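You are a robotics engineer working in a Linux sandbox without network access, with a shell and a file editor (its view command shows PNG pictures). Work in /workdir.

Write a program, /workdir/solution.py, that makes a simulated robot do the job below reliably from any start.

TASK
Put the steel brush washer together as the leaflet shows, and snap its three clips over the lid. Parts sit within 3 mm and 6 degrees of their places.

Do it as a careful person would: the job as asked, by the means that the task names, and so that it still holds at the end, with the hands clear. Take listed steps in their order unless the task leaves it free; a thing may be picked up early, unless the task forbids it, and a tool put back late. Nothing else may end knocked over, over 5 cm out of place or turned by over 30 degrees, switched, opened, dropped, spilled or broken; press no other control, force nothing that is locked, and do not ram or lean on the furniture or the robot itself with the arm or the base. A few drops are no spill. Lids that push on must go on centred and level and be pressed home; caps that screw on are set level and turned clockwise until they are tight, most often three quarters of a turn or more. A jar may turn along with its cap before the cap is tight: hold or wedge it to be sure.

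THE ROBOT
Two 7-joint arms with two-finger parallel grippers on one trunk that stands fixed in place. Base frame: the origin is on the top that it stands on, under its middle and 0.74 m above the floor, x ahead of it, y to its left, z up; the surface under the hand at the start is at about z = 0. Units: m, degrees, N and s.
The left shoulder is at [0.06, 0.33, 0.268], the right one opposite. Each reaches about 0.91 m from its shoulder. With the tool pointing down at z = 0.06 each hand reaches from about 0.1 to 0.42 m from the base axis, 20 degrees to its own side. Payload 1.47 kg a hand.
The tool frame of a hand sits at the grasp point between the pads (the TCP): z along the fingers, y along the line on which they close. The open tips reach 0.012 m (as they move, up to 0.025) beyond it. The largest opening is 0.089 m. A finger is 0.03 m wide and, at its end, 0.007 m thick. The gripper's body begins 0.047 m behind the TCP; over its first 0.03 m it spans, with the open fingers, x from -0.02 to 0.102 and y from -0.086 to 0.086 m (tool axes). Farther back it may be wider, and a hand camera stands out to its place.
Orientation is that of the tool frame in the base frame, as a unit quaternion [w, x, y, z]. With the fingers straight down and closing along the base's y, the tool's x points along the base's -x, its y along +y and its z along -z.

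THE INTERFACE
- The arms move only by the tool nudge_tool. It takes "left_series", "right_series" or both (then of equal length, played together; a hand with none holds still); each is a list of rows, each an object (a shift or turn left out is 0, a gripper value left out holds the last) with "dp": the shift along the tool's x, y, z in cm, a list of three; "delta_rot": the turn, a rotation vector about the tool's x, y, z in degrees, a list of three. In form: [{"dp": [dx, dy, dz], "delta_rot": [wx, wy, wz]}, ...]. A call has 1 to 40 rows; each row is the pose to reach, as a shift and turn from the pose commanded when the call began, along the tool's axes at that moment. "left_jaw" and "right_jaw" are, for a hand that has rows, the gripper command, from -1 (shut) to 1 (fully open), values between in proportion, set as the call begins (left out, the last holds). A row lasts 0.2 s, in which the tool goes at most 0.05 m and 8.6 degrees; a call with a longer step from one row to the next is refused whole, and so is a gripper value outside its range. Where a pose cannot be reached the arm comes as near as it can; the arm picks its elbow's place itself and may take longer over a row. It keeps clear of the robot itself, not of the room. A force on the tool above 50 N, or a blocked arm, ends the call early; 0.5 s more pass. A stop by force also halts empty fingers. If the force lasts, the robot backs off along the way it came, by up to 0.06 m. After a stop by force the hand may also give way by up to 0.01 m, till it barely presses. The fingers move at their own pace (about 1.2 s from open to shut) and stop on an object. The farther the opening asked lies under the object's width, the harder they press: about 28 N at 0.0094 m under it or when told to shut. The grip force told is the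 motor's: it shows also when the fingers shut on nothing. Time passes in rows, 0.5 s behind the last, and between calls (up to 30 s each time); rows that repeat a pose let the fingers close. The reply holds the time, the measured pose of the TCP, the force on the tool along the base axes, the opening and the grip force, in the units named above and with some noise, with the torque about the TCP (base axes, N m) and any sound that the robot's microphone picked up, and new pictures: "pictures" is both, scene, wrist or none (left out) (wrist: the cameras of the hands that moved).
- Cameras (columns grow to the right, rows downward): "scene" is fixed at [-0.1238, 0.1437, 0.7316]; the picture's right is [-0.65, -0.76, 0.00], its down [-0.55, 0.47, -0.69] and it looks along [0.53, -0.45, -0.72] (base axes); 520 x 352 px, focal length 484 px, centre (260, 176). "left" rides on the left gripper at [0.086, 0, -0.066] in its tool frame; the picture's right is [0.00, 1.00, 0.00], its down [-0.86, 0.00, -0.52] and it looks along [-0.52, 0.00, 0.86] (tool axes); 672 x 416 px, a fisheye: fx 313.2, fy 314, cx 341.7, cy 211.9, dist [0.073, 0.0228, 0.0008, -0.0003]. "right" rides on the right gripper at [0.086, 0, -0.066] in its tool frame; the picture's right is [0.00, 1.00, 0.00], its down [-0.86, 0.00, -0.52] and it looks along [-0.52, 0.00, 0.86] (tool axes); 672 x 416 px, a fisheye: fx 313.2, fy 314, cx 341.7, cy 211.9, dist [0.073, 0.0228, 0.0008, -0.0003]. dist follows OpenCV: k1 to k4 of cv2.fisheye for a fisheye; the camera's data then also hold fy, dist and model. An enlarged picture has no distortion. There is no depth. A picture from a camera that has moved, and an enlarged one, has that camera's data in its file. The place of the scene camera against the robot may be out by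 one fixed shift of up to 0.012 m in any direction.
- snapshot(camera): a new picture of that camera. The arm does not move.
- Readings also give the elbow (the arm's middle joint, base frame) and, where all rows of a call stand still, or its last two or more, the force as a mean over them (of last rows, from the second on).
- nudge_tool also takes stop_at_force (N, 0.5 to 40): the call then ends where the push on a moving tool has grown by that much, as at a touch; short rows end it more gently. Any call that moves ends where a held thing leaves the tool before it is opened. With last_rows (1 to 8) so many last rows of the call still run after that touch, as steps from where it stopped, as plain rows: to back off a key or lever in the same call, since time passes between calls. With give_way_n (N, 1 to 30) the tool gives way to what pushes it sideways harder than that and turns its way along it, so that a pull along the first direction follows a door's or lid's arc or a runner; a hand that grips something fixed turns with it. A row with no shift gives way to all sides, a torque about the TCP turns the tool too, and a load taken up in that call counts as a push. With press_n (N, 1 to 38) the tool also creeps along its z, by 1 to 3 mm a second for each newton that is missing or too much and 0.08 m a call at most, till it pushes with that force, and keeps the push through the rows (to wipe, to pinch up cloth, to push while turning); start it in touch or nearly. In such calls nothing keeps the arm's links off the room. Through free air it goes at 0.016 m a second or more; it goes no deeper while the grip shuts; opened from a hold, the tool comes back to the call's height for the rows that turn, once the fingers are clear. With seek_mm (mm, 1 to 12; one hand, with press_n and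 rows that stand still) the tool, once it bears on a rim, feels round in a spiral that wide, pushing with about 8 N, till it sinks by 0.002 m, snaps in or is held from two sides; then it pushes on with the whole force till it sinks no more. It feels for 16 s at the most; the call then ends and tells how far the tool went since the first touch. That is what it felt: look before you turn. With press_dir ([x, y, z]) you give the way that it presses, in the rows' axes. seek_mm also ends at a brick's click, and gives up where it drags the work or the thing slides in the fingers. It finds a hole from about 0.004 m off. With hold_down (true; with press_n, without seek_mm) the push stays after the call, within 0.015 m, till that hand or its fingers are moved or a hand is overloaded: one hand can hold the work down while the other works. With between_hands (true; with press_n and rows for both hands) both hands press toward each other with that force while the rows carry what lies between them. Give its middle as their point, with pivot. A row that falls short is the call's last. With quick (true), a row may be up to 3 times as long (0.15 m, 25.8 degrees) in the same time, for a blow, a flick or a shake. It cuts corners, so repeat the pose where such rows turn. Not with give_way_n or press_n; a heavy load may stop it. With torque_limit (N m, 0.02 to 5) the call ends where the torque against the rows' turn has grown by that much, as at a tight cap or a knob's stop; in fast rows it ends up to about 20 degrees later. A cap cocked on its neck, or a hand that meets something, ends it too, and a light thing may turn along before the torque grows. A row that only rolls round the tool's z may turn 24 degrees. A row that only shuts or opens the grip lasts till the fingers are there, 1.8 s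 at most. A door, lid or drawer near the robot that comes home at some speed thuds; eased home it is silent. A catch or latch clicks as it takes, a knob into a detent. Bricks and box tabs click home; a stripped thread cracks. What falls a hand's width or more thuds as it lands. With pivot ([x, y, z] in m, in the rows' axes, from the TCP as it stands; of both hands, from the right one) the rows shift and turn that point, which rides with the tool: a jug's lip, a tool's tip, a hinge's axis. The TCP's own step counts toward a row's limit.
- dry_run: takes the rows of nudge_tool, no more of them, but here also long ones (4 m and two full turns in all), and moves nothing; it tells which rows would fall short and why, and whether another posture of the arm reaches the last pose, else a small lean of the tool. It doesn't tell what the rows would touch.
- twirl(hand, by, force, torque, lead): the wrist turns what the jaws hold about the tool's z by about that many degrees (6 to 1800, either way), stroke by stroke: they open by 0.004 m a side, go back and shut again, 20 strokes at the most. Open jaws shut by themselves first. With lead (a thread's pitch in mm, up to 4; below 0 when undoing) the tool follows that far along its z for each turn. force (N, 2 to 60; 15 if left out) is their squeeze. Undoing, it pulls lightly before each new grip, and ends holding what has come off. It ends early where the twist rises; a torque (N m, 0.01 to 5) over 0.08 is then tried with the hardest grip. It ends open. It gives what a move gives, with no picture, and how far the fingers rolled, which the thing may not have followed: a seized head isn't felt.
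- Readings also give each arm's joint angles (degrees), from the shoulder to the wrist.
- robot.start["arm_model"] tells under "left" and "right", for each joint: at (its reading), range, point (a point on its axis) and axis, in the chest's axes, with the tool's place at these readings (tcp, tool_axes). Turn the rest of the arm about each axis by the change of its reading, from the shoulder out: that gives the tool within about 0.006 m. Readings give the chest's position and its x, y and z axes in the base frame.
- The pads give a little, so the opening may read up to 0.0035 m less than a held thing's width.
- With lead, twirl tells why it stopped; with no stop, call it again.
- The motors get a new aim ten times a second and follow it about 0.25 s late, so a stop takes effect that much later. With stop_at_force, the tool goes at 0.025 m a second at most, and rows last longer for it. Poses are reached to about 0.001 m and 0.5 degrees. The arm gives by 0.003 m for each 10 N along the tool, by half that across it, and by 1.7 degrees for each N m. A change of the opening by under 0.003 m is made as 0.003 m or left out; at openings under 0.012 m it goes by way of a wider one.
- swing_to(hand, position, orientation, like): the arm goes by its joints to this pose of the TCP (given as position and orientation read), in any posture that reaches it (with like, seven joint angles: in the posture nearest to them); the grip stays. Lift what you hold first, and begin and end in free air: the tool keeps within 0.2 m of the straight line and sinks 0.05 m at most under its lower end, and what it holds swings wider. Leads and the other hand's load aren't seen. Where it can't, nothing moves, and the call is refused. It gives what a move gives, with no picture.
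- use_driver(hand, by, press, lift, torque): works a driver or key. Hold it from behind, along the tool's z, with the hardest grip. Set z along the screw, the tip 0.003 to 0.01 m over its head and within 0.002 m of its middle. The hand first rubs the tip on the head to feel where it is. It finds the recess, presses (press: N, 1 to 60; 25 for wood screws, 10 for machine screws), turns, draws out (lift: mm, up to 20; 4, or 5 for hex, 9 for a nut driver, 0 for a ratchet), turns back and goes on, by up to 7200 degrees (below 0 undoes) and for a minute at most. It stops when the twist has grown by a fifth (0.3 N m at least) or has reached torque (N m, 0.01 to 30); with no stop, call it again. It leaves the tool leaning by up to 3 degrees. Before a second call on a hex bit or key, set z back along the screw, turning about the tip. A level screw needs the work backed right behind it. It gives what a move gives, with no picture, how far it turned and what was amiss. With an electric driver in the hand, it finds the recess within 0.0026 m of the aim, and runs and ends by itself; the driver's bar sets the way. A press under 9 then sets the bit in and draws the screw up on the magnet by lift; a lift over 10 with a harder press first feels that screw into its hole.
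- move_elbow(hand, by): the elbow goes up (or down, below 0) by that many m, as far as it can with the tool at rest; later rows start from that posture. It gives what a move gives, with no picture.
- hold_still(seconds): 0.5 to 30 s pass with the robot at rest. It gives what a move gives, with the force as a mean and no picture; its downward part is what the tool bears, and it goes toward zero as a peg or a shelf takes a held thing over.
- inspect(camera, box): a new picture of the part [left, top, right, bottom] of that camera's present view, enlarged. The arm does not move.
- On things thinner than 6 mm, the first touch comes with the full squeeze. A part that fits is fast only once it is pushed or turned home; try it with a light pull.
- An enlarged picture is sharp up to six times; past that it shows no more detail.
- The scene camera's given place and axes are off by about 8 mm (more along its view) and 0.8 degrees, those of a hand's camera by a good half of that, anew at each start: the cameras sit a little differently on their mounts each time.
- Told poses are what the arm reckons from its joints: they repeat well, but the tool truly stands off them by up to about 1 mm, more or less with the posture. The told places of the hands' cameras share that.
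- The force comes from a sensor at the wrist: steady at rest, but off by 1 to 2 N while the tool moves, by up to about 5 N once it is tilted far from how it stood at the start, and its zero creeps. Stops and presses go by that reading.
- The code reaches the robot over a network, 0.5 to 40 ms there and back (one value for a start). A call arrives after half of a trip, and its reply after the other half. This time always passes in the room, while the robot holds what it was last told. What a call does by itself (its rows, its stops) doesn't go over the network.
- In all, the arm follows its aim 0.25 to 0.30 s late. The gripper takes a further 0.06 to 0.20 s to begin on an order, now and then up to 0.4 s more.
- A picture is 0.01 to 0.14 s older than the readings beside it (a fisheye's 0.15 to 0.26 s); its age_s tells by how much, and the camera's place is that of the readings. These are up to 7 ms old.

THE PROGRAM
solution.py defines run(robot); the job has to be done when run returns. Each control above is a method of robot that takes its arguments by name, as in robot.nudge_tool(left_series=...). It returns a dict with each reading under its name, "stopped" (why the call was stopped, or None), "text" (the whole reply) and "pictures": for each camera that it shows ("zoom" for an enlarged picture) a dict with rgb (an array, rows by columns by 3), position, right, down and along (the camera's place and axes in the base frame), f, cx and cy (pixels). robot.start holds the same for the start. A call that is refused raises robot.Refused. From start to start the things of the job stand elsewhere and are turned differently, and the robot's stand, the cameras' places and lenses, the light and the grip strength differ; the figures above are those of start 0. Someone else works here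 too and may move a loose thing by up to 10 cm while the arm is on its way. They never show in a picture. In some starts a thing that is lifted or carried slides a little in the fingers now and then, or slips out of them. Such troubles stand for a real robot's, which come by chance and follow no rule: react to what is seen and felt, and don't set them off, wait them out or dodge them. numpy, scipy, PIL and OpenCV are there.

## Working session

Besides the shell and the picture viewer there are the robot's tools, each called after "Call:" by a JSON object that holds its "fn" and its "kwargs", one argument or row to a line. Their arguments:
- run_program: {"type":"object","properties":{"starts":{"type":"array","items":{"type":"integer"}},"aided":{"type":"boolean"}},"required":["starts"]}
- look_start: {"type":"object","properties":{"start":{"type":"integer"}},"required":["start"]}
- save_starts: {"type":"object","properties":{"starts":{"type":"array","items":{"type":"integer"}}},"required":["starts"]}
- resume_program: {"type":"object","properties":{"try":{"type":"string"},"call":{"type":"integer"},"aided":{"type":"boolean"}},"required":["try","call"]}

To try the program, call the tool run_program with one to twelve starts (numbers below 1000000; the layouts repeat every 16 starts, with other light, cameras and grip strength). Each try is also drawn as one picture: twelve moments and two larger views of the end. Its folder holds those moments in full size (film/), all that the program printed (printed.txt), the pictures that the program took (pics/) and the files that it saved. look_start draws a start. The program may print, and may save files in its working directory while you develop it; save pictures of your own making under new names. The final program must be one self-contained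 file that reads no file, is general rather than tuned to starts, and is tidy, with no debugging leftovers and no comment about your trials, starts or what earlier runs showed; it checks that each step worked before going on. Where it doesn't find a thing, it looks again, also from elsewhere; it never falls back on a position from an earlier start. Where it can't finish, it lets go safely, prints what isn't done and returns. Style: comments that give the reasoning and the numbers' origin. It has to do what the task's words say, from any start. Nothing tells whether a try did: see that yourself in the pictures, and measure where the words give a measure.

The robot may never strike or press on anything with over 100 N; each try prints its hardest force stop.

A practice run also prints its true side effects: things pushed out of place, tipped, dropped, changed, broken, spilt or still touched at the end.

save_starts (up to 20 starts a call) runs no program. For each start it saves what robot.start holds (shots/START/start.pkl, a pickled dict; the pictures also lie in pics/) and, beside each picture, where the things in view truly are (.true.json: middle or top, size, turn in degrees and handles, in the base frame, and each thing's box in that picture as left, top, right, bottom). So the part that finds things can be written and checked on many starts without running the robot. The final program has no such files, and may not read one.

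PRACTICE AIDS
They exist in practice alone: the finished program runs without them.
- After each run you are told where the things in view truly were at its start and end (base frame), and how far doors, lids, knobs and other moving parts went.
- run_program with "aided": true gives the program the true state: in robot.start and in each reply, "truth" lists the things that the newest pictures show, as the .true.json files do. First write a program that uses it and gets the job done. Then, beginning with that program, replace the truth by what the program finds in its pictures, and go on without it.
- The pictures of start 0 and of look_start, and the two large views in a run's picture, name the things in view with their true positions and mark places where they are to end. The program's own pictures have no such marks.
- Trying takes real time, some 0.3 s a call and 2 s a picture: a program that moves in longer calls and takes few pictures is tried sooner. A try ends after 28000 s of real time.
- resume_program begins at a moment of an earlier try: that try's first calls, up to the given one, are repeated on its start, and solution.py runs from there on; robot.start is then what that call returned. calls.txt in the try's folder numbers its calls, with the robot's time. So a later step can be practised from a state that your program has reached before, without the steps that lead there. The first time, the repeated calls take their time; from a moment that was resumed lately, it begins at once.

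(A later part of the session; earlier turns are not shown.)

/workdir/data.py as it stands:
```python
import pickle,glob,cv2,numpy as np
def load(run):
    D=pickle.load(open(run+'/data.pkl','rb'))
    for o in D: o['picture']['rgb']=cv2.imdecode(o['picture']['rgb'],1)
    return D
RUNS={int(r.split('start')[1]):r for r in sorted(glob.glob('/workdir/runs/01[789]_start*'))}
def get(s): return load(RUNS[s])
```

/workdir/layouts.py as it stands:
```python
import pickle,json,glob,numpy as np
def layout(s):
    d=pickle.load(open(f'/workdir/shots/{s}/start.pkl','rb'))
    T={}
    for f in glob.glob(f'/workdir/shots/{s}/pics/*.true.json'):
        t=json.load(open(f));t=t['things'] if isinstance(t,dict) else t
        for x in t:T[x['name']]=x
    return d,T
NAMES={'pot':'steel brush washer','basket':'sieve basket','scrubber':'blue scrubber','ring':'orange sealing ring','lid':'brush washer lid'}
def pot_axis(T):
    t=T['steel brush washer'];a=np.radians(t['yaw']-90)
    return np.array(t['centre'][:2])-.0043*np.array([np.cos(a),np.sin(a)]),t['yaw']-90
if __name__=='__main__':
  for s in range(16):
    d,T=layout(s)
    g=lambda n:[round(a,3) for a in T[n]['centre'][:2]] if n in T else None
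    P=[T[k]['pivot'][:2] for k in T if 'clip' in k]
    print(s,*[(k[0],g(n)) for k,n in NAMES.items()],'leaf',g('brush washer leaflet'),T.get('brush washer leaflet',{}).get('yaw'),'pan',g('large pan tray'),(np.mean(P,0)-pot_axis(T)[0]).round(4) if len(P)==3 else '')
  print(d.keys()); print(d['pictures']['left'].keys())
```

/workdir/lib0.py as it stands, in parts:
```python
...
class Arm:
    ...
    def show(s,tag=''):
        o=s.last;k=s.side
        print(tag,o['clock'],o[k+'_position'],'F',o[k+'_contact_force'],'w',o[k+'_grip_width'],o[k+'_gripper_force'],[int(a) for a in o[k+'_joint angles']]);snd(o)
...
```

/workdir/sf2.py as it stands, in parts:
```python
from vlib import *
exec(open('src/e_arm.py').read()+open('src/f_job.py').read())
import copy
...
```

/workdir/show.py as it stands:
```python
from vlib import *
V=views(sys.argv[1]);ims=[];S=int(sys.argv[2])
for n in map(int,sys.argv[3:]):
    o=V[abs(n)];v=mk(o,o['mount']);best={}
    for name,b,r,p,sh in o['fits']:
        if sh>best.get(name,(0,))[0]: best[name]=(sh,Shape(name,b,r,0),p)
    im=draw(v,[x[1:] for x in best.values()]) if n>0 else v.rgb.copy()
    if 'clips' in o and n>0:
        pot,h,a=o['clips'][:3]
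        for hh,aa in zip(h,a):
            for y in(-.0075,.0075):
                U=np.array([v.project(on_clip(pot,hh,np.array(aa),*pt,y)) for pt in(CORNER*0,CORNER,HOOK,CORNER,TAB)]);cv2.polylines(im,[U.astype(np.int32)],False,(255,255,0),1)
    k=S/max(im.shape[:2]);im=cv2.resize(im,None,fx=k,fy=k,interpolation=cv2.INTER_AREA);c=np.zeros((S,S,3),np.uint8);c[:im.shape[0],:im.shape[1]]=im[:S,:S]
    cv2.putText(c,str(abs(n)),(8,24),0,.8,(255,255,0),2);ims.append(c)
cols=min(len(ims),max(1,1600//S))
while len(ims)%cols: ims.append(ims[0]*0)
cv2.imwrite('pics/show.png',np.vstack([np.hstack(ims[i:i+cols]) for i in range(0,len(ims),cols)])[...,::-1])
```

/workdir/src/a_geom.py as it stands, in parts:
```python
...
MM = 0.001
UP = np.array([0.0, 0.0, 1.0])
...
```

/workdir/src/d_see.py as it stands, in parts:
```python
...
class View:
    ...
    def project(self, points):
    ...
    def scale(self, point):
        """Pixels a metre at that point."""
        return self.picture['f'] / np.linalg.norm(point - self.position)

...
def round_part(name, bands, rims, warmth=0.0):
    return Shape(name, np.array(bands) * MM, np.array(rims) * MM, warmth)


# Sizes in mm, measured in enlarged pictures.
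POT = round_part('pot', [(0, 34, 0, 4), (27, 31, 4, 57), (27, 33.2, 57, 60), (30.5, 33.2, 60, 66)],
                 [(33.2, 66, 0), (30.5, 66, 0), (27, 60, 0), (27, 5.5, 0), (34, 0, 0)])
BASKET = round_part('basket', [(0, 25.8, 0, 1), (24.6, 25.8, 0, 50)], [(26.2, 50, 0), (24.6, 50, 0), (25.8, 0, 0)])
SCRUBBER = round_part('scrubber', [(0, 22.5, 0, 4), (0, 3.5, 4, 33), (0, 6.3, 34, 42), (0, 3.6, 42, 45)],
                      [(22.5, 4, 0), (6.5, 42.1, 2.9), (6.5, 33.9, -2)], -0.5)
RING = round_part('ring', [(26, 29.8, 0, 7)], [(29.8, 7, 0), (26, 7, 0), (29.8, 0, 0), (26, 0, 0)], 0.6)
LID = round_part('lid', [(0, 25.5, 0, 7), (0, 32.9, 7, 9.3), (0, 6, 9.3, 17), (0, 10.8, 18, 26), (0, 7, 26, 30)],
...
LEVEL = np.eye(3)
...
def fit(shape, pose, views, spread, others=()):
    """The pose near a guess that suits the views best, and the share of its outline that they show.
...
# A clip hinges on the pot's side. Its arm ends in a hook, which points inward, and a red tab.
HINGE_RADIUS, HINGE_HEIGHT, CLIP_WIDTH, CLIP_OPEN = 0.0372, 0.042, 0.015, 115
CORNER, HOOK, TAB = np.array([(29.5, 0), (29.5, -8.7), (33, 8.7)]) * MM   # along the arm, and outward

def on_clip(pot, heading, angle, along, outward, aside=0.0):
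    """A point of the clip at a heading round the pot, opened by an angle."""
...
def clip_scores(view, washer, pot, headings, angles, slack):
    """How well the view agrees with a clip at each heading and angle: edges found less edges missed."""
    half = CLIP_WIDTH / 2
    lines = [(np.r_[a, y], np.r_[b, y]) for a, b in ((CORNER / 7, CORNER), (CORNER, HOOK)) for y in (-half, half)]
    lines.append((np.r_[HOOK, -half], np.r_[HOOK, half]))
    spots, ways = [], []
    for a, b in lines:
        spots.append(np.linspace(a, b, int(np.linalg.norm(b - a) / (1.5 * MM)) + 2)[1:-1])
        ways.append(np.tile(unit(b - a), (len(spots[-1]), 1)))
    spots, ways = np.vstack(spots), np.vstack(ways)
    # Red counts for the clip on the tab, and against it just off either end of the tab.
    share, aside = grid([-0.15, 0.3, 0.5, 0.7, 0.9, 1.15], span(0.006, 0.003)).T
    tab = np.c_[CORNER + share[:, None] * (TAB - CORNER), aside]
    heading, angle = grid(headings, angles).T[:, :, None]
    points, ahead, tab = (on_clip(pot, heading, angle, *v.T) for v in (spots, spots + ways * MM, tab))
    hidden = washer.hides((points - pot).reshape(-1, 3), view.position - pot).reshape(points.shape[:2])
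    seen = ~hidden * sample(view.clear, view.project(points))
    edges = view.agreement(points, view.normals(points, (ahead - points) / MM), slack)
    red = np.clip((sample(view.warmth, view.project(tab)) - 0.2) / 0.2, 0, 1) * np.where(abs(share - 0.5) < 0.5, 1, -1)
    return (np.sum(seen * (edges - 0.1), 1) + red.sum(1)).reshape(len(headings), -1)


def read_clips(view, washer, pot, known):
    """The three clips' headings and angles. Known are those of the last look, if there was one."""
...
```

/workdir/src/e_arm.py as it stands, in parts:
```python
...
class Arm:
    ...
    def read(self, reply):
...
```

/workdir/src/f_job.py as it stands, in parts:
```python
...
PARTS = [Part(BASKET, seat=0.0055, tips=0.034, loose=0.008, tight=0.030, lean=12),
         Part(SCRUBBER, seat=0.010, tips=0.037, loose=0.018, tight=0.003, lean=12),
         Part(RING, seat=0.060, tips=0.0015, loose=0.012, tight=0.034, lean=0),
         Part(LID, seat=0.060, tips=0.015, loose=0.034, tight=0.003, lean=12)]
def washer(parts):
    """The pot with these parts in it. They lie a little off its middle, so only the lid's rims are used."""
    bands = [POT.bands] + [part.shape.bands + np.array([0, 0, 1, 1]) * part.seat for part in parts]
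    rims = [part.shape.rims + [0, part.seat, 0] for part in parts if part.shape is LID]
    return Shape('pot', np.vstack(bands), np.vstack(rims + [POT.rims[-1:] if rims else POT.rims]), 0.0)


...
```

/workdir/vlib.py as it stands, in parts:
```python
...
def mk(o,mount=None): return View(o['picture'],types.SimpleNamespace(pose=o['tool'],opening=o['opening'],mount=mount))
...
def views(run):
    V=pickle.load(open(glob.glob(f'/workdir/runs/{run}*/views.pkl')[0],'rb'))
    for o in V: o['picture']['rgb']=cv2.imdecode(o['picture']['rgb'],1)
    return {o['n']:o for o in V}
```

```bash
cd /workdir && cut -c1-190 runs/024_start2/printed.txt | head -90
```

```text
[333] lift_clip 1
[333]  plan right cost 0.28 gap 30 [180.   0.  36.] [ 81 -20 -24 149 -11  50  84]
[338]   fit look pot r 0.69 [291.4 -59.4  -0.3] tilt 0.0 err [ 0.6  1.4 -0.3] tt 0
[338]   clips h 41.0 [  7. 113.   8.] exp [  8. 113.   6.] true [7.1, 115.0, 7.1]
[350]   fit look pot r 0.73 [291.4 -59.7   0.1] tilt 0.0 err [0.7 1.1 0.1] tt 0
[350]   clips h 41.0 [ 7. 90.  8.] exp [ 7.   78.48  8.  ] true [7.1, 80.7, 7.1]
[350] lift_clip 1
[350]  plan right cost 0.01 gap 38 [180.   0.  29.] [ 64 -19  -8 149  -3  49  78]
[353]   fit look pot r 0.73 [291.4 -60.1  -0.3] tilt 0.0 err [ 0.6  0.7 -0.3] tt 0
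[353]   clips h 41.0 [ 7. 90.  8.] exp [ 7. 90.  8.] true [7.1, 80.7, 7.1]
[365]   fit look pot r 0.73 [291.3 -60.1  -0.3] tilt 0.0 err [ 0.6  0.7 -0.3] tt 0
[365]   clips h 41.0 [ 7. 57.  8.] exp [ 7.   62.77  8.  ] true [7.1, 53.0, 7.1]
[365] lift_clip 1
[365]  plan right cost 0.00 gap 43 [180.   0.  26.] [ 64 -19  -8 150  -3  49  78]
[368]   fit look pot r 0.68 [291.2 -60.1  -0.3] tilt 0.1 err [ 0.4  0.7 -0.3] tt 0
[368]   clips h 41.0 [ 7. 57.  8.] exp [ 7. 57.  8.] true [7.1, 53.0, 7.1]
[380]   fit look pot r 0.70 [291.6 -60.   -0.6] tilt 0.1 err [ 0.8  0.8 -0.6] tt 0
[380]   clips h 41.5 [ 7. 27.  8.] exp [ 7.   31.83  8.  ] true [7.1, 26.7, 7.1]
[380] lift_clip 1
[380]  plan right cost 0.01 gap 42 [180.   0.  23.] [ 66 -19  -9 150  -4  49  78]
[383]   fit look pot r 0.71 [291.4 -59.9  -0. ] tilt 0.1 err [ 0.6  0.9 -0. ] tt 0
[383]   clips h 41.5 [ 7. 27.  8.] exp [ 7. 27.  8.] true [7.1, 26.7, 7.1]
[395]   fit look pot r 0.73 [291.7 -59.8  -0.4] tilt 0.1 err [ 0.9  1.  -0.4] tt 0
[395]   clips h 42.0 [9. 8. 6.] exp [7. 7. 8.] true [7.1, 7.2, 7.1]
[395] snap_clip 0
[395]  plan right cost 0.42 gap 32 [-90  15   0] [ 159  -34 -102  117  -30   75  120]
[400]  plan left cost 0.51 gap 62 [-90  25   0] [  75   15    2  115  -25   65 -138]
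[406]   fit look pot r 0.85 [291.3 -60.6  -0.3] tilt 0.1 err [ 0.6  0.2 -0.3] tt 0
[408]   fit look pot l 0.87 [291.  -60.7   0.6] tilt 0.1 err [0.2 0.1 0.6] tt 0
[421]   both [337.1 -19.1  90.9] [1.1 0.5 0. ] [254.5 -93.7  80.7] [ 0.2  0.  -0.4]
[422]   both [336.2 -19.9  91.3] [2.6 1.7 0. ] [255.  -93.1  80.6] [-1.1 -2.  -1.1]
[423]   both [335.9 -20.6  91.7] [ 4.3  3.3 -0.3] [255.4 -93.   80.7] [-3.5 -3.9 -1.5]
[424]   both [335.6 -20.9  91.8] [5.6 4.4 0.1] [255.2 -92.7  80.8] [-4.5 -5.  -1.9]
[425]   both [334.7 -21.2  92.7] [7.1 5.9 0.1] [255.3 -92.8  80.8] [-6.7 -6.3 -2.5]
[426]   both [334.8 -22.1  93.4] [9.  7.5 0.4] [255.5 -92.5  80.7] [-8.5 -7.9 -3. ]
[427]    heard: click
[427]   both [333.6 -22.7  93.3] [9.9 8.3 1. ] [256.5 -91.2  81.1] [-9.4 -8.7 -3.3]
[428]   both [337.5 -19.1  90.2] [ 0.2 -0.4  0.2] [253.9 -93.9  80.7] [ 0.3 -0.3 -0.7]
[429]   both [346.4 -11.2  90.4] [ 0.3 -0.3  0.2] [ 245.1 -102.    80.8] [ 0.3  0.  -0.4]
[433]  plan left cost 0.07 gap 120 [] [  57    9    0  120    0   52 -144]
[436]   fit look pot l 0.69 [292.5 -59.9   0.2] tilt 0.0 err [0.7 0.9 0.2] tt 0
[436]   clips h 42.5 [1. 6. 7.] exp [0. 8. 6.] true [0.0, 7.2, 7.1]
[436] snap_clip 2
[436]  plan left cost 0.11 gap 57 [90 15  0] [  46  -13   10  152   17   28 -126]
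[439]  plan right cost 0.65 gap 51 [-90  25   0] [ 157   36 -135  158   58   64  150]
[445]   fit look pot r 0.86 [292.9 -58.8   0.1] tilt 0.1 err [1.1 2.1 0.1] tt 0
[447]   fit look pot l 0.83 [291.5 -59.7   1.2] tilt 0.0 err [-0.3  1.1  1.2] tt 0
[460]   both [ 307.2 -122.4   88. ] [ 0.4 -0.3  0.1] [281.6 -15.3  83.8] [ 0.1 -1.4 -0.1]
[461]   both [ 307.3 -121.5   87.8] [ 0.4 -1.9  0. ] [281.8 -16.   83.9] [0.4 1.2 0.2]
[462]   both [ 307.2 -120.6   87.9] [ 1.6 -5.5  0.4] [281.9 -16.4  83.9] [-1.7  4.4  2.5]
[463]   both [ 307.2 -120.2   88.1] [ 2.  -8.8  0.3] [281.9 -16.9  83.8] [-3.3  8.9  4.8]
[464]   both [ 307.  -119.9   88.3] [  3.  -13.    0.9] [282.  -17.2  83.8] [-3.8 12.1  6.7]
[465]   both [ 306.8 -118.1   88.8] [  1.8 -14.1   4. ] [282.2 -17.9  83.8] [-5.5 15.9  9.1]
[466]    heard: click
[466]   both [ 306.5 -117.4   89.2] [  3.7 -15.5   3.2] [282.3 -18.2  83.8] [-5.9 19.3 10.6]
[467]   both [ 307.5 -122.7   88. ] [ 0.3 -0.3  0.1] [281.6 -15.5  83.9] [ 0.3 -1.2 -0.3]
[468]   both [ 309.8 -134.8   87.8] [0.4 0.  0.3] [279.1  -3.5  83.9] [ 0.2 -1.4 -0.4]
[472]  plan right cost 0.07 gap 59 [] [ 142   47 -102  135   50   69  150]
[475]   fit look pot r 0.77 [293.6 -60.6  -0.5] tilt 0.0 err [ 1.8  1.2 -0.5] tt 0
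[475]   clips h 42.5 [-1.  8. -1.] exp [1. 6. 0.] true [0.0, 7.2, 0.0]
[475] snap_clip 1
[475]  plan right cost 0.08 gap 57 [-90  15   0] [124  35 -96 132  47  74 108]
[478]  plan left cost 0.61 gap 76 [90 25  0] [ 16 -24  60 153  -2  26 -30]
[485]   fit look pot l 0.73 [292.1 -61.9   0.8] tilt 0.1 err [ 0.3 -0.   0.8] tt 0
[487]   fit look pot r 0.95 [292.4 -59.5  -0.9] tilt 0.0 err [ 0.6  2.3 -0.9] tt 0
[494]   both [336.7 -73.4  84.3] [ 1.1 -0.3  0.9] [229.8 -42.8  87.7] [ 0.1 -1.1  0.3]
[495]   both [335.4 -73.2  84.5] [ 2.4 -0.9  0.6] [231.  -43.2  86.9] [-2.1 -0.2 -0.2]
[496]   both [334.9 -73.2  84.6] [ 5.9 -1.8 -1.2] [231.3 -43.5  87. ] [-6.   1.9  2.2]
[497]   both [334.5 -72.7  84.7] [ 9.4 -3.4 -2.5] [231.3 -43.9  87.2] [-9.8  4.   5.1]
[498]   both [334.6 -73.2  84.7] [12.5 -4.6 -1.7] [231.9 -44.8  87.4] [-13.8   6.7   7.4]
[499]   both [334.4 -73.9  85.2] [15.9 -6.1 -2.9] [232.  -45.1  87.4] [-16.    4.5   3.9]
[500]   both [334.2 -73.8  85.2] [19.  -7.7 -4.1] [232.2 -45.7  87.5] [-21.7  10.2  11.4]
[501]   both [333.7 -73.6  85.9] [22.6 -8.8 -5.4] [232.5 -46.5  87.5] [-25.7  10.9  12.6]
[502]    heard: click
[502]   both [333.2 -73.8  86.5] [25.1 -8.9 -4. ] [234.5 -47.6  87.9] [-26.1   9.9  12.3]
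[503]   both [334.5 -72.6  84. ] [ 0.2 -0.1  0.3] [231.5 -43.3  87.9] [ 0.  -1.2  0.1]
[504]   both [348.3 -76.9  84. ] [ 0.2 -0.2  0.1] [218.  -39.2  87.8] [ 0.  -1.4  0.5]
[508]  plan right cost 0.05 gap 55 [] [ 147   48 -103  135   50   69  114]
[511]   fit look pot r 0.65 [289.2 -59.3  -1.7] tilt 0.0 err [-0.6  2.6 -1.7] tt 0
[511]   clips h 43.0 [ 0. -1.  1.] exp [-1.  0. -1.] true [0.0, 0.0, 0.0]
Done: the washer is together and its three clips are shut.
[512] cpu 32
```

View /workdir/runs/024_start2/film.png

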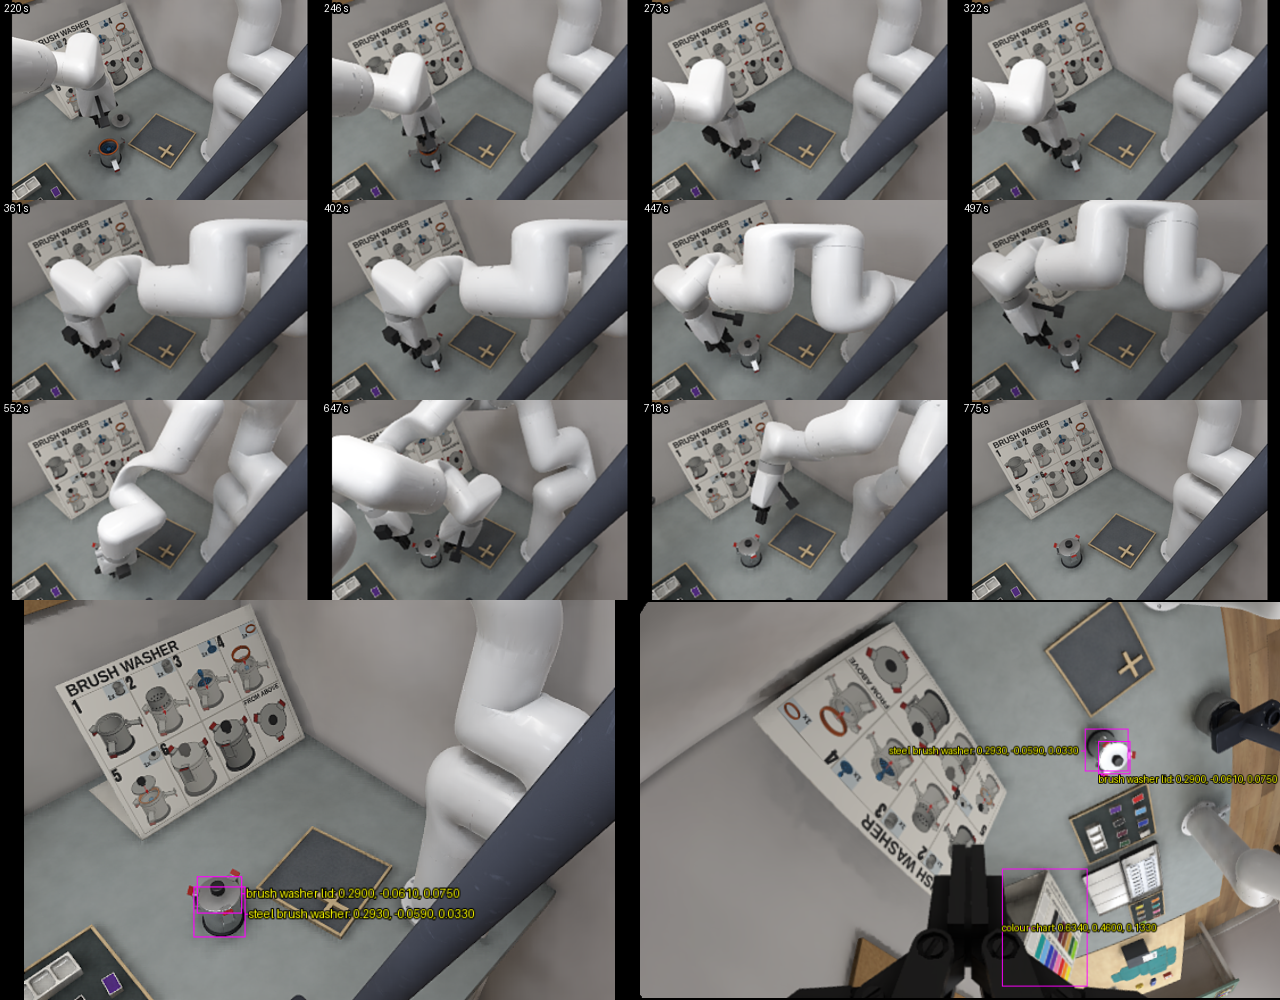

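```bash
cd /workdir && export OMP_NUM_THREADS=1 OPENBLAS_NUM_THREADS=1 && python show.py 024 780 350 436 485 511
```

```text
(no output)
```

View /workdir/pics/show.png

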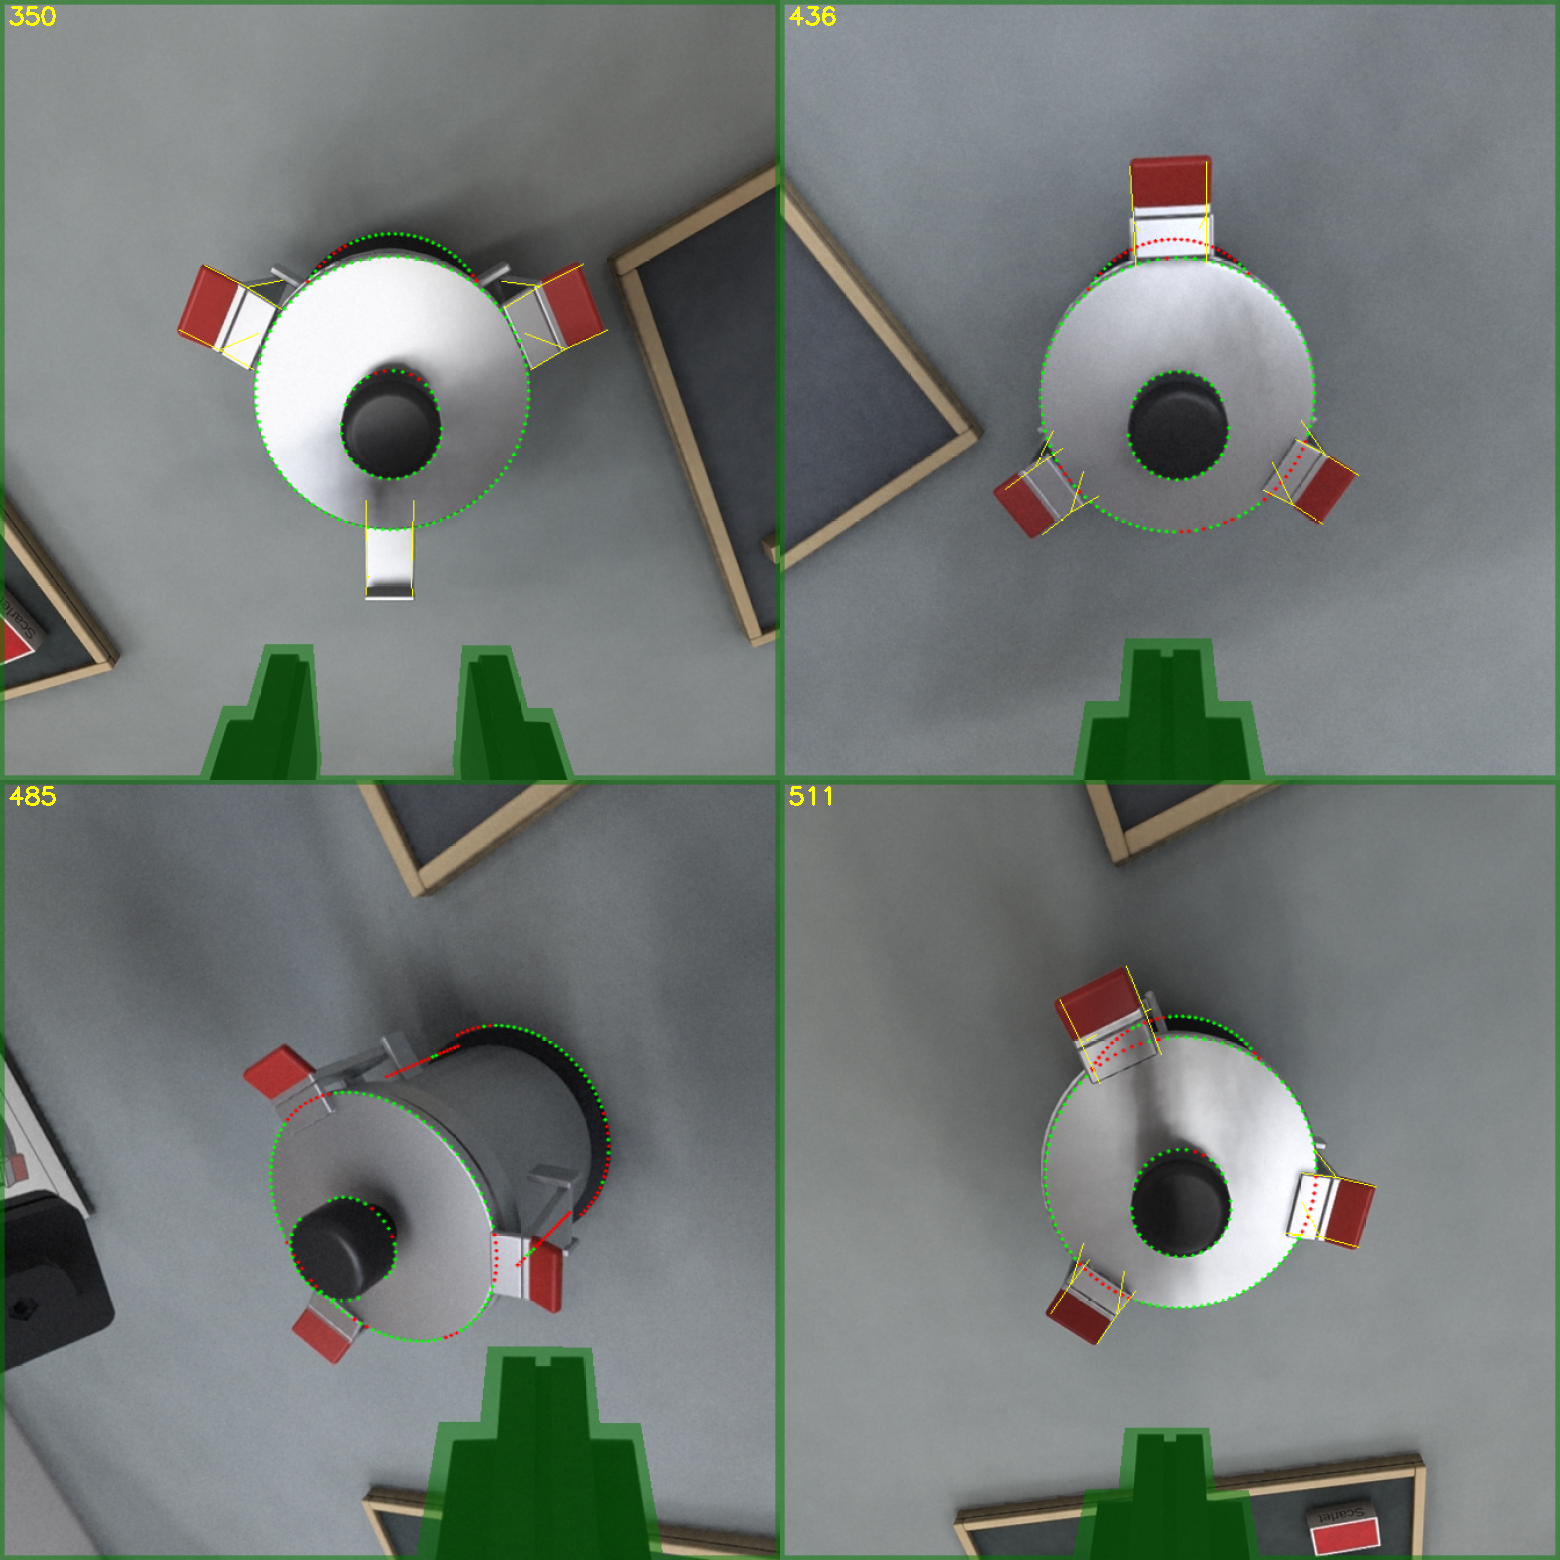

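```bash
cd /workdir && export OMP_NUM_THREADS=1 OPENBLAS_NUM_THREADS=1 && python - <<'E'
p='src/d_see.py';s=open(p).read()
old=s[s.index("POT = round_part"):s.index("SCRUBBER = round_part")]
s=s.replace(old,'''POT = round_part('pot', [(0, 34, 0, 4), (26.9, 31, 4, 57), (26.9, 33.2, 57, 60), (30.4, 33.2, 60, 66)],
                 [(33.15, 66, 0), (30.4, 66, 0), (26.9, 60, 0), (26.9, 5.8, 0), (34.1, 0.8, 0)])
BASKET = round_part('basket', [(0, 26.3, 0, 1.5), (24.7, 26.3, 0, 49.3)], [(26.3, 49.3, 0), (24.7, 49.3, 0), (26.4, 0, 0)])
''')
s=s.replace("RING = round_part('ring', [(26, 29.8, 0, 7)], [(29.8, 7, 0), (26, 7, 0), (29.8, 0, 0), (26, 0, 0)], 0.6)","RING = round_part('ring', [(26.1, 29.9, 0, 7)], [(29.9, 7, 0), (26.1, 7, 0), (30, 0.2, 0), (26.1, 0, 0)], 0.6)")
s=s.replace("    lines.append((np.r_[HOOK, -half], np.r_[HOOK, half]))\n","    lines += [(np.r_[a, -half], np.r_[a, half]) for a in (HOOK, CORNER)]\n")
open(p,'w').write(s)
p='src/f_job.py';s=open(p).read()
s=s.replace("""np.vstack(rims + [POT.rims[-1:] if rims else POT.rims]), 0.0)""","""rims[0] if rims else POT.rims, 0.0)""")
open(p,'w').write(s)
E
cat > rc.py <<'E'
from vlib import *
exec(open('src/e_arm.py').read()+open('src/f_job.py').read())
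import glob
W=washer(PARTS);E=[]
for run in sys.argv[1:]:
    for n,o in views(run).items():
        if 'clips' not in o: continue
        pot,h,a,exp,tr=o['clips']
        if None in tr: continue
        v=mk(o,o['mount']);pot=fit(W,(pot,LEVEL),[v],[10*MM,10*MM,1*MM,.1])[0][0]
        tr=np.array(tr);h2,a2=read_clips(v,W,pot,(h,tr))
        # evidence without prior
        ang=np.arange(-1.,116);raw=[ang[clip_scores(v,W,pot,np.array([x]),ang,.6*MM)[0].argmax()] for x in h2]
        print(run,n,'true',tr,'old',a,'new',a2,'raw',np.array(raw));E.append(a2-tr)
E=np.array(E);print(np.abs(E).max(),E.std())
E
python rc.py 023 024
```

```text
023 174 true [115. 115. 115.] old [115. 115. 114.] new [115.  65. 114.] raw [115.  65. 114.]
023 179 true [115. 115. 115.] old [115.         115.          78.16666667] new [115. 115. 112.] raw [115. 115.  70.]
023 190 true [115.  115.   78.8] old [115. 115.  68.] new [115. 115.  67.] raw [115. 114.  67.]
023 194 true [115.  115.   78.8] old [115.  115.   37.6] new [114. 115.  67.] raw [114. 115.  67.]
023 206 true [115.  115.   48.4] old [115. 115.  50.] new [115. 115.  53.] raw [114. 114.  35.]
023 238 true [115.  115.   48.4] old [115.   115.    29.15] new [115. 115.  50.] raw [115. 115.  50.]
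023 276 true [115.  115.   25.6] old [115. 115.   7.] new [115. 115.  26.] raw [115. 115.  26.]
023 284 true [115.  115.    7.1] old [115. 115.   7.] new [115. 115.   7.] raw [115. 115.   9.]
023 288 true [115.  115.    7.1] old [ 79.85 111.     6.  ] new [115. 115.   6.] raw [115. 115.   6.]
023 300 true [ 77.7 115.    7.1] old [ 84. 112.   6.] new [ 87. 115.   8.] raw [ 88. 115.   8.]
023 303 true [ 77.7 115.    7.1] old [ 46. 113.   6.] new [ 90. 115.   8.] raw [ 91. 114.   8.]
023 315 true [ 37.6 115.    7.1] old [ 38. 113.   6.] new [ 38. 115.   8.] raw [ 42. 115.   8.]
023 318 true [ 37.6 115.    7.1] old [  7. 113.   8.] new [ 38. 115.   8.] raw [ 42. 115.   8.]
023 330 true [  7.1 115.    7.1] old [  8. 113.   6.] new [  8. 115.   8.] raw [  8. 114.   8.]
024 338 true [  7.1 115.    7.1] old [ 7.         78.48333333  8.        ] new [  8. 113.   8.] raw [  8. 113.   8.]
024 350 true [ 7.1 80.7  7.1] old [ 7. 90.  8.] new [ 8. 90.  8.] raw [ 8. 56.  8.]
024 353 true [ 7.1 80.7  7.1] old [ 7.         62.76666667  8.        ] new [ 8. 92.  8.] raw [ 8. 56.  8.]
024 365 true [ 7.1 53.   7.1] old [ 7. 57.  8.] new [ 8. 57.  8.] raw [ 8. 57.  8.]
024 368 true [ 7.1 53.   7.1] old [ 7.    31.825  8.   ] new [ 8. 57.  8.] raw [ 8. 57.  8.]
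024 380 true [ 7.1 26.7  7.1] old [ 7. 27.  8.] new [ 8. 27.  8.] raw [10. 27.  8.]
024 383 true [ 7.1 26.7  7.1] old [7. 7. 8.] new [ 8. 27.  8.] raw [ 8. 27.  8.]
024 395 true [7.1 7.2 7.1] old [0. 8. 6.] new [10.  8.  6.] raw [10.  8.  6.]
024 436 true [0.  7.2 7.1] old [1. 6. 0.] new [1. 6. 8.] raw [1. 6. 8.]
024 475 true [0.  7.2 0. ] old [-1.  0. -1.] new [ 1. 10.  0.] raw [ 1. 10.  0.]
024 511 true [0. 0. 0.] old [ 0. -1.  1.] new [ 0. -1.  1.] raw [ 0. -1.  1.]
50.0 6.676885501489447
```

```bash
cd /workdir && export OMP_NUM_THREADS=1 OPENBLAS_NUM_THREADS=1 && cat > cc.py <<'E'
from vlib import *
exec(open('src/e_arm.py').read()+open('src/f_job.py').read())
W=washer(PARTS);ims=[]
for run,n,k in (('023',174,1),('023',174,0),('023',206,2),('023',276,2),('023',300,0),('023',330,1),('024',365,1),('024',436,2),('024',511,0)):
    o=views(run)[n];pot,h,a,exp,tr=o['clips'];v=mk(o,o['mount']);pot=fit(W,(pot,LEVEL),[v],[10*MM,10*MM,1*MM,.1])[0][0]
    A=np.array(tr[k]);c=v.project(on_clip(pot,h[k],A,.022,0));r=v.scale(pot+UP*.05)*.024;s=260/r
    M=np.array([[s,0,260-s*c[0]],[0,s,260-s*c[1]]]);im=cv2.warpAffine(v.rgb,M,(520,520),flags=cv2.INTER_CUBIC)
    for y in(-CLIP_WIDTH/2,CLIP_WIDTH/2):
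        for pt,col in zip((CORNER*0,CORNER,HOOK,TAB),((0,255,255),(255,255,0),(0,255,0),(255,0,255))):
            u=M@np.r_[v.project(on_clip(pot,h[k],A,*pt,y)),1];cv2.circle(im,tuple(u.round().astype(int)),3,col,-1)
    cv2.putText(im,'%d %.0f'%(n,A),(8,24),0,.8,(255,255,0),2);ims.append(im)
cv2.imwrite('pics/show.png',np.vstack([np.hstack(ims[i:i+3]) for i in(0,3,6)])[...,::-1])
E
python cc.py
```

```text
(no output)
```

View /workdir/pics/show.png

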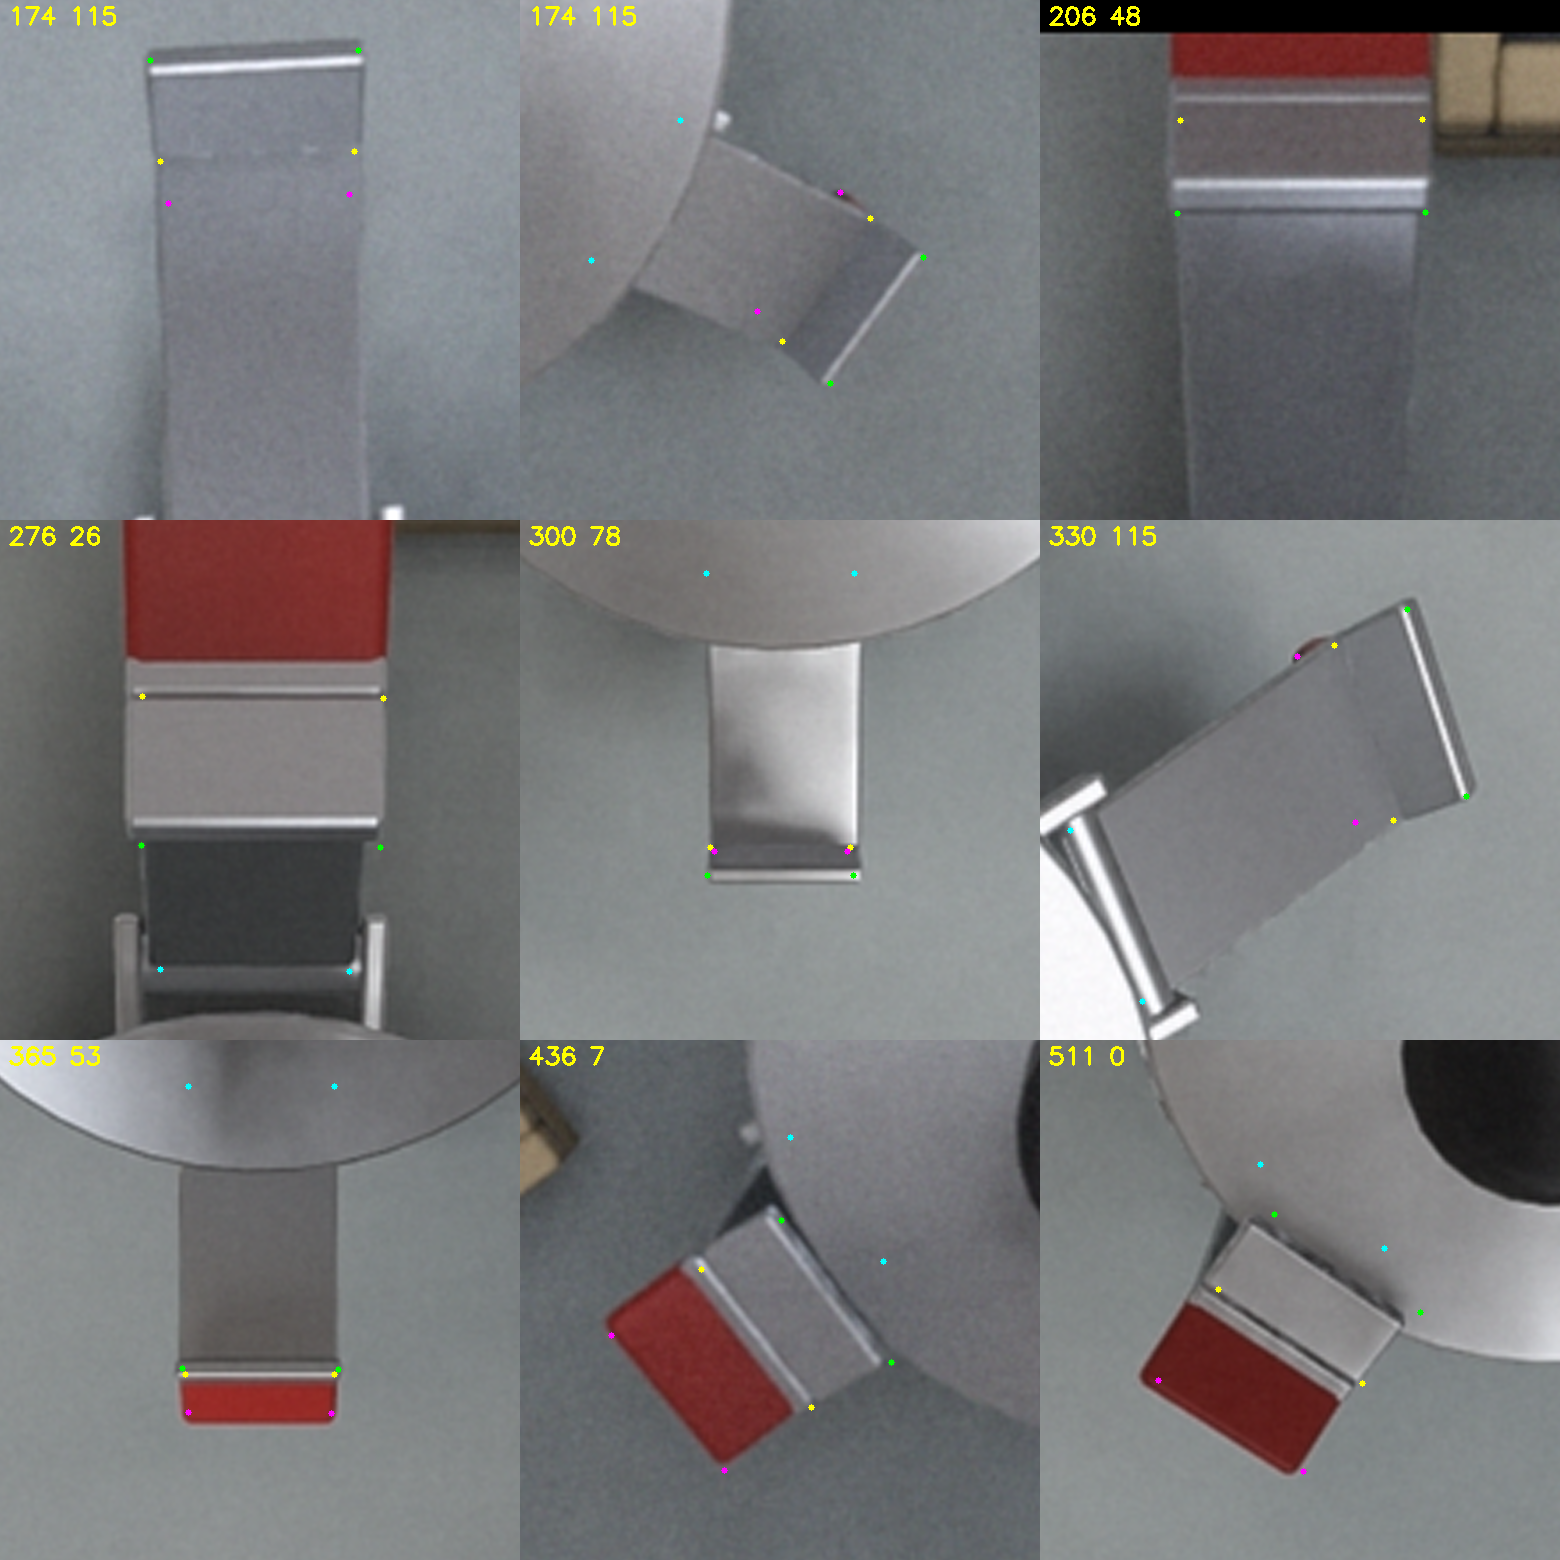

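```bash
cd /workdir && export OMP_NUM_THREADS=1 OPENBLAS_NUM_THREADS=1 && python - <<'E'
p='src/d_see.py';s=open(p).read()
s=s.replace("    lines += [(np.r_[a, -half], np.r_[a, half]) for a in (HOOK, CORNER)]\n","    lines.append((np.r_[HOOK, -half], np.r_[HOOK, half]))\n")
s=s.replace("0.0372, 0.042, 0.015, 115","0.0374, 0.042, 0.0157, 115").replace("[(29.5, 0), (29.5, -8.7), (33, 8.7)]","[(29.7, 0), (29.7, -8.3), (33, 8.7)]")
open(p,'w').write(s)
E
cat > rc2.py <<'E'
from vlib import *
exec(open('src/e_arm.py').read()+open('src/f_job.py').read())
W=washer(PARTS);R=[]
for run in sys.argv[1:]:
    for n,o in views(run).items():
        if 'clips' not in o: continue
        pot,h,a,exp,tr=o['clips']
        if None in tr: continue
        v=mk(o,o['mount']);pot=fit(W,(pot,LEVEL),[v],[10*MM,10*MM,1*MM,.1])[0][0]
        tr=np.array(tr);h2,a2=read_clips(v,W,pot,(h,tr));ang=np.arange(-1.,116)
        for k in range(3):
            s=clip_scores(v,W,pot,h2[k:k+1],ang,.6*MM)[0];d=np.abs(ang-tr[k]);at=lambda x:s[np.abs(ang-x)<1.6].max()
            R.append((tr[k],run,n,k,ang[s.argmax()],at(tr[k]),s.max()-at(tr[k]),at(tr[k])-at(7 if tr[k]<3 else 0 if tr[k]<14 else min(tr[k]+36,115) if tr[k]<110 else 79)))
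for r in sorted(R): print('true %5.1f %s %d %d raw %4.0f score %5.1f deficit %4.1f margin over alternative %5.1f'%r)
E
python rc2.py 023 024
```

```text
true   0.0 024 436 0 raw    0 score  29.6 deficit  0.0 margin over alternative  22.8
true   0.0 024 475 0 raw    0 score  33.6 deficit  0.0 margin over alternative  26.0
true   0.0 024 475 2 raw   -1 score  37.0 deficit  0.0 margin over alternative  26.5
true   0.0 024 511 0 raw    2 score  30.5 deficit  1.4 margin over alternative  19.6
true   0.0 024 511 1 raw   -1 score  44.1 deficit  0.0 margin over alternative  42.6
true   0.0 024 511 2 raw    1 score  42.3 deficit  0.0 margin over alternative  35.9
true   7.1 023 284 2 raw    6 score  30.0 deficit  0.0 margin over alternative  17.0
true   7.1 023 288 2 raw    7 score  37.9 deficit  0.0 margin over alternative  18.7
true   7.1 023 300 2 raw    7 score  41.2 deficit  0.0 margin over alternative  21.5
true   7.1 023 303 2 raw    7 score  42.5 deficit  0.0 margin over alternative  24.5
true   7.1 023 315 2 raw    7 score  42.1 deficit  0.0 margin over alternative  24.1
true   7.1 023 318 2 raw    7 score  43.0 deficit  0.0 margin over alternative  24.3
true   7.1 023 330 0 raw    8 score  39.1 deficit  0.0 margin over alternative  20.3
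true   7.1 023 330 2 raw    6 score  39.1 deficit  0.0 margin over alternative  21.1
true   7.1 024 338 0 raw    7 score  44.3 deficit  0.0 margin over alternative  42.0
true   7.1 024 338 2 raw    7 score  38.6 deficit  0.0 margin over alternative  31.9
true   7.1 024 350 0 raw    6 score  44.5 deficit  0.0 margin over alternative  41.4
true   7.1 024 350 2 raw    7 score  35.5 deficit  0.0 margin over alternative  31.7
true   7.1 024 353 0 raw    6 score  45.1 deficit  0.0 margin over alternative  41.3
true   7.1 024 353 2 raw    7 score  36.6 deficit  0.0 margin over alternative  31.6
true   7.1 024 365 0 raw    6 score  42.7 deficit  0.0 margin over alternative  41.3
true   7.1 024 365 2 raw    7 score  38.0 deficit  0.0 margin over alternative  33.8
true   7.1 024 368 0 raw    7 score  45.0 deficit  0.0 margin over alternative  42.1
true   7.1 024 368 2 raw    7 score  37.7 deficit  0.0 margin over alternative  31.8
true   7.1 024 380 0 raw    7 score  43.6 deficit  0.0 margin over alternative  42.7
true   7.1 024 380 2 raw    7 score  40.2 deficit  0.0 margin over alternative  33.2
true   7.1 024 383 0 raw    7 score  42.9 deficit  0.0 margin over alternative  41.3
true   7.1 024 383 2 raw    7 score  39.2 deficit  0.0 margin over alternative  31.9
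true   7.1 024 395 0 raw    7 score  44.7 deficit  0.0 margin over alternative  42.6
true   7.1 024 395 2 raw    7 score  39.1 deficit  0.0 margin over alternative  30.7
true   7.1 024 436 2 raw    6 score  37.7 deficit  0.0 margin over alternative  27.3
true   7.2 024 395 1 raw    7 score  36.5 deficit  0.0 margin over alternative  13.8
true   7.2 024 436 1 raw    6 score  34.1 deficit  0.0 margin over alternative  29.6
true   7.2 024 475 1 raw    8 score  42.5 deficit  0.0 margin over alternative  45.2
true  25.6 023 276 2 raw   26 score  46.7 deficit  0.0 margin over alternative  46.6
true  26.7 024 380 1 raw   26 score  47.5 deficit  0.0 margin over alternative  27.0
true  26.7 024 383 1 raw   26 score  46.3 deficit  0.0 margin over alternative  25.3
true  37.6 023 315 0 raw   37 score  53.7 deficit  0.0 margin over alternative  21.4
true  37.6 023 318 0 raw   41 score  52.7 deficit  0.6 margin over alternative  20.5
true  48.4 023 206 2 raw   48 score  29.2 deficit  0.0 margin over alternative  29.4
true  48.4 023 238 2 raw   48 score  42.2 deficit  0.0 margin over alternative  30.2
true  53.0 024 365 1 raw   48 score  45.2 deficit  6.5 margin over alternative  18.2
true  53.0 024 368 1 raw   48 score  43.9 deficit  7.0 margin over alternative  14.9
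true  77.7 023 300 0 raw   87 score  28.3 deficit  3.5 margin over alternative   2.4
true  77.7 023 303 0 raw   89 score  31.8 deficit  2.1 margin over alternative   5.8
true  78.8 023 190 2 raw  111 score  28.0 deficit 13.5 margin over alternative -12.5
true  78.8 023 194 2 raw   66 score  27.3 deficit 11.3 margin over alternative -10.1
true  80.7 024 350 1 raw   91 score  30.4 deficit  3.2 margin over alternative  -2.4
true  80.7 024 353 1 raw  111 score  30.2 deficit  3.8 margin over alternative  -2.8
true 115.0 023 174 0 raw  114 score  23.5 deficit  0.0 margin over alternative  24.0
true 115.0 023 174 1 raw  115 score  24.8 deficit  0.0 margin over alternative  14.0
true 115.0 023 174 2 raw  114 score  32.9 deficit  0.0 margin over alternative  31.6
true 115.0 023 179 0 raw  115 score  24.0 deficit  0.0 margin over alternative  29.2
true 115.0 023 179 1 raw  115 score  23.8 deficit  0.0 margin over alternative  29.1
true 115.0 023 179 2 raw  114 score  42.8 deficit  0.0 margin over alternative  21.6
true 115.0 023 190 0 raw  115 score  20.2 deficit  0.0 margin over alternative  25.8
true 115.0 023 190 1 raw  115 score  23.9 deficit  0.0 margin over alternative  28.1
true 115.0 023 194 0 raw  114 score  21.4 deficit  0.0 margin over alternative  23.2
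true 115.0 023 194 1 raw  115 score  18.9 deficit  0.0 margin over alternative  25.3
true 115.0 023 206 0 raw  115 score  23.6 deficit  0.0 margin over alternative  27.7
true 115.0 023 206 1 raw  115 score  22.0 deficit  0.0 margin over alternative  27.9
true 115.0 023 238 0 raw  115 score  22.5 deficit  0.0 margin over alternative  28.0
true 115.0 023 238 1 raw  115 score  30.0 deficit  0.0 margin over alternative  34.5
true 115.0 023 276 0 raw  115 score  22.3 deficit  0.0 margin over alternative  28.3
true 115.0 023 276 1 raw  115 score  28.9 deficit  0.0 margin over alternative  33.0
true 115.0 023 284 0 raw  115 score  23.8 deficit  0.0 margin over alternative  30.5
true 115.0 023 284 1 raw  112 score  27.5 deficit  0.0 margin over alternative  29.6
true 115.0 023 288 0 raw  115 score  19.9 deficit  0.0 margin over alternative  16.4
true 115.0 023 288 1 raw  115 score  32.3 deficit  0.0 margin over alternative  32.7
true 115.0 023 300 1 raw  115 score  31.4 deficit  0.0 margin over alternative  31.8
true 115.0 023 303 1 raw  110 score  26.9 deficit  0.6 margin over alternative  22.3
true 115.0 023 315 1 raw  115 score  32.1 deficit  0.0 margin over alternative  32.3
true 115.0 023 318 1 raw  115 score  33.0 deficit  0.0 margin over alternative  34.3
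true 115.0 023 330 1 raw  115 score  31.7 deficit  0.0 margin over alternative  30.7
true 115.0 024 338 1 raw  115 score  29.3 deficit  0.0 margin over alternative  15.9
```

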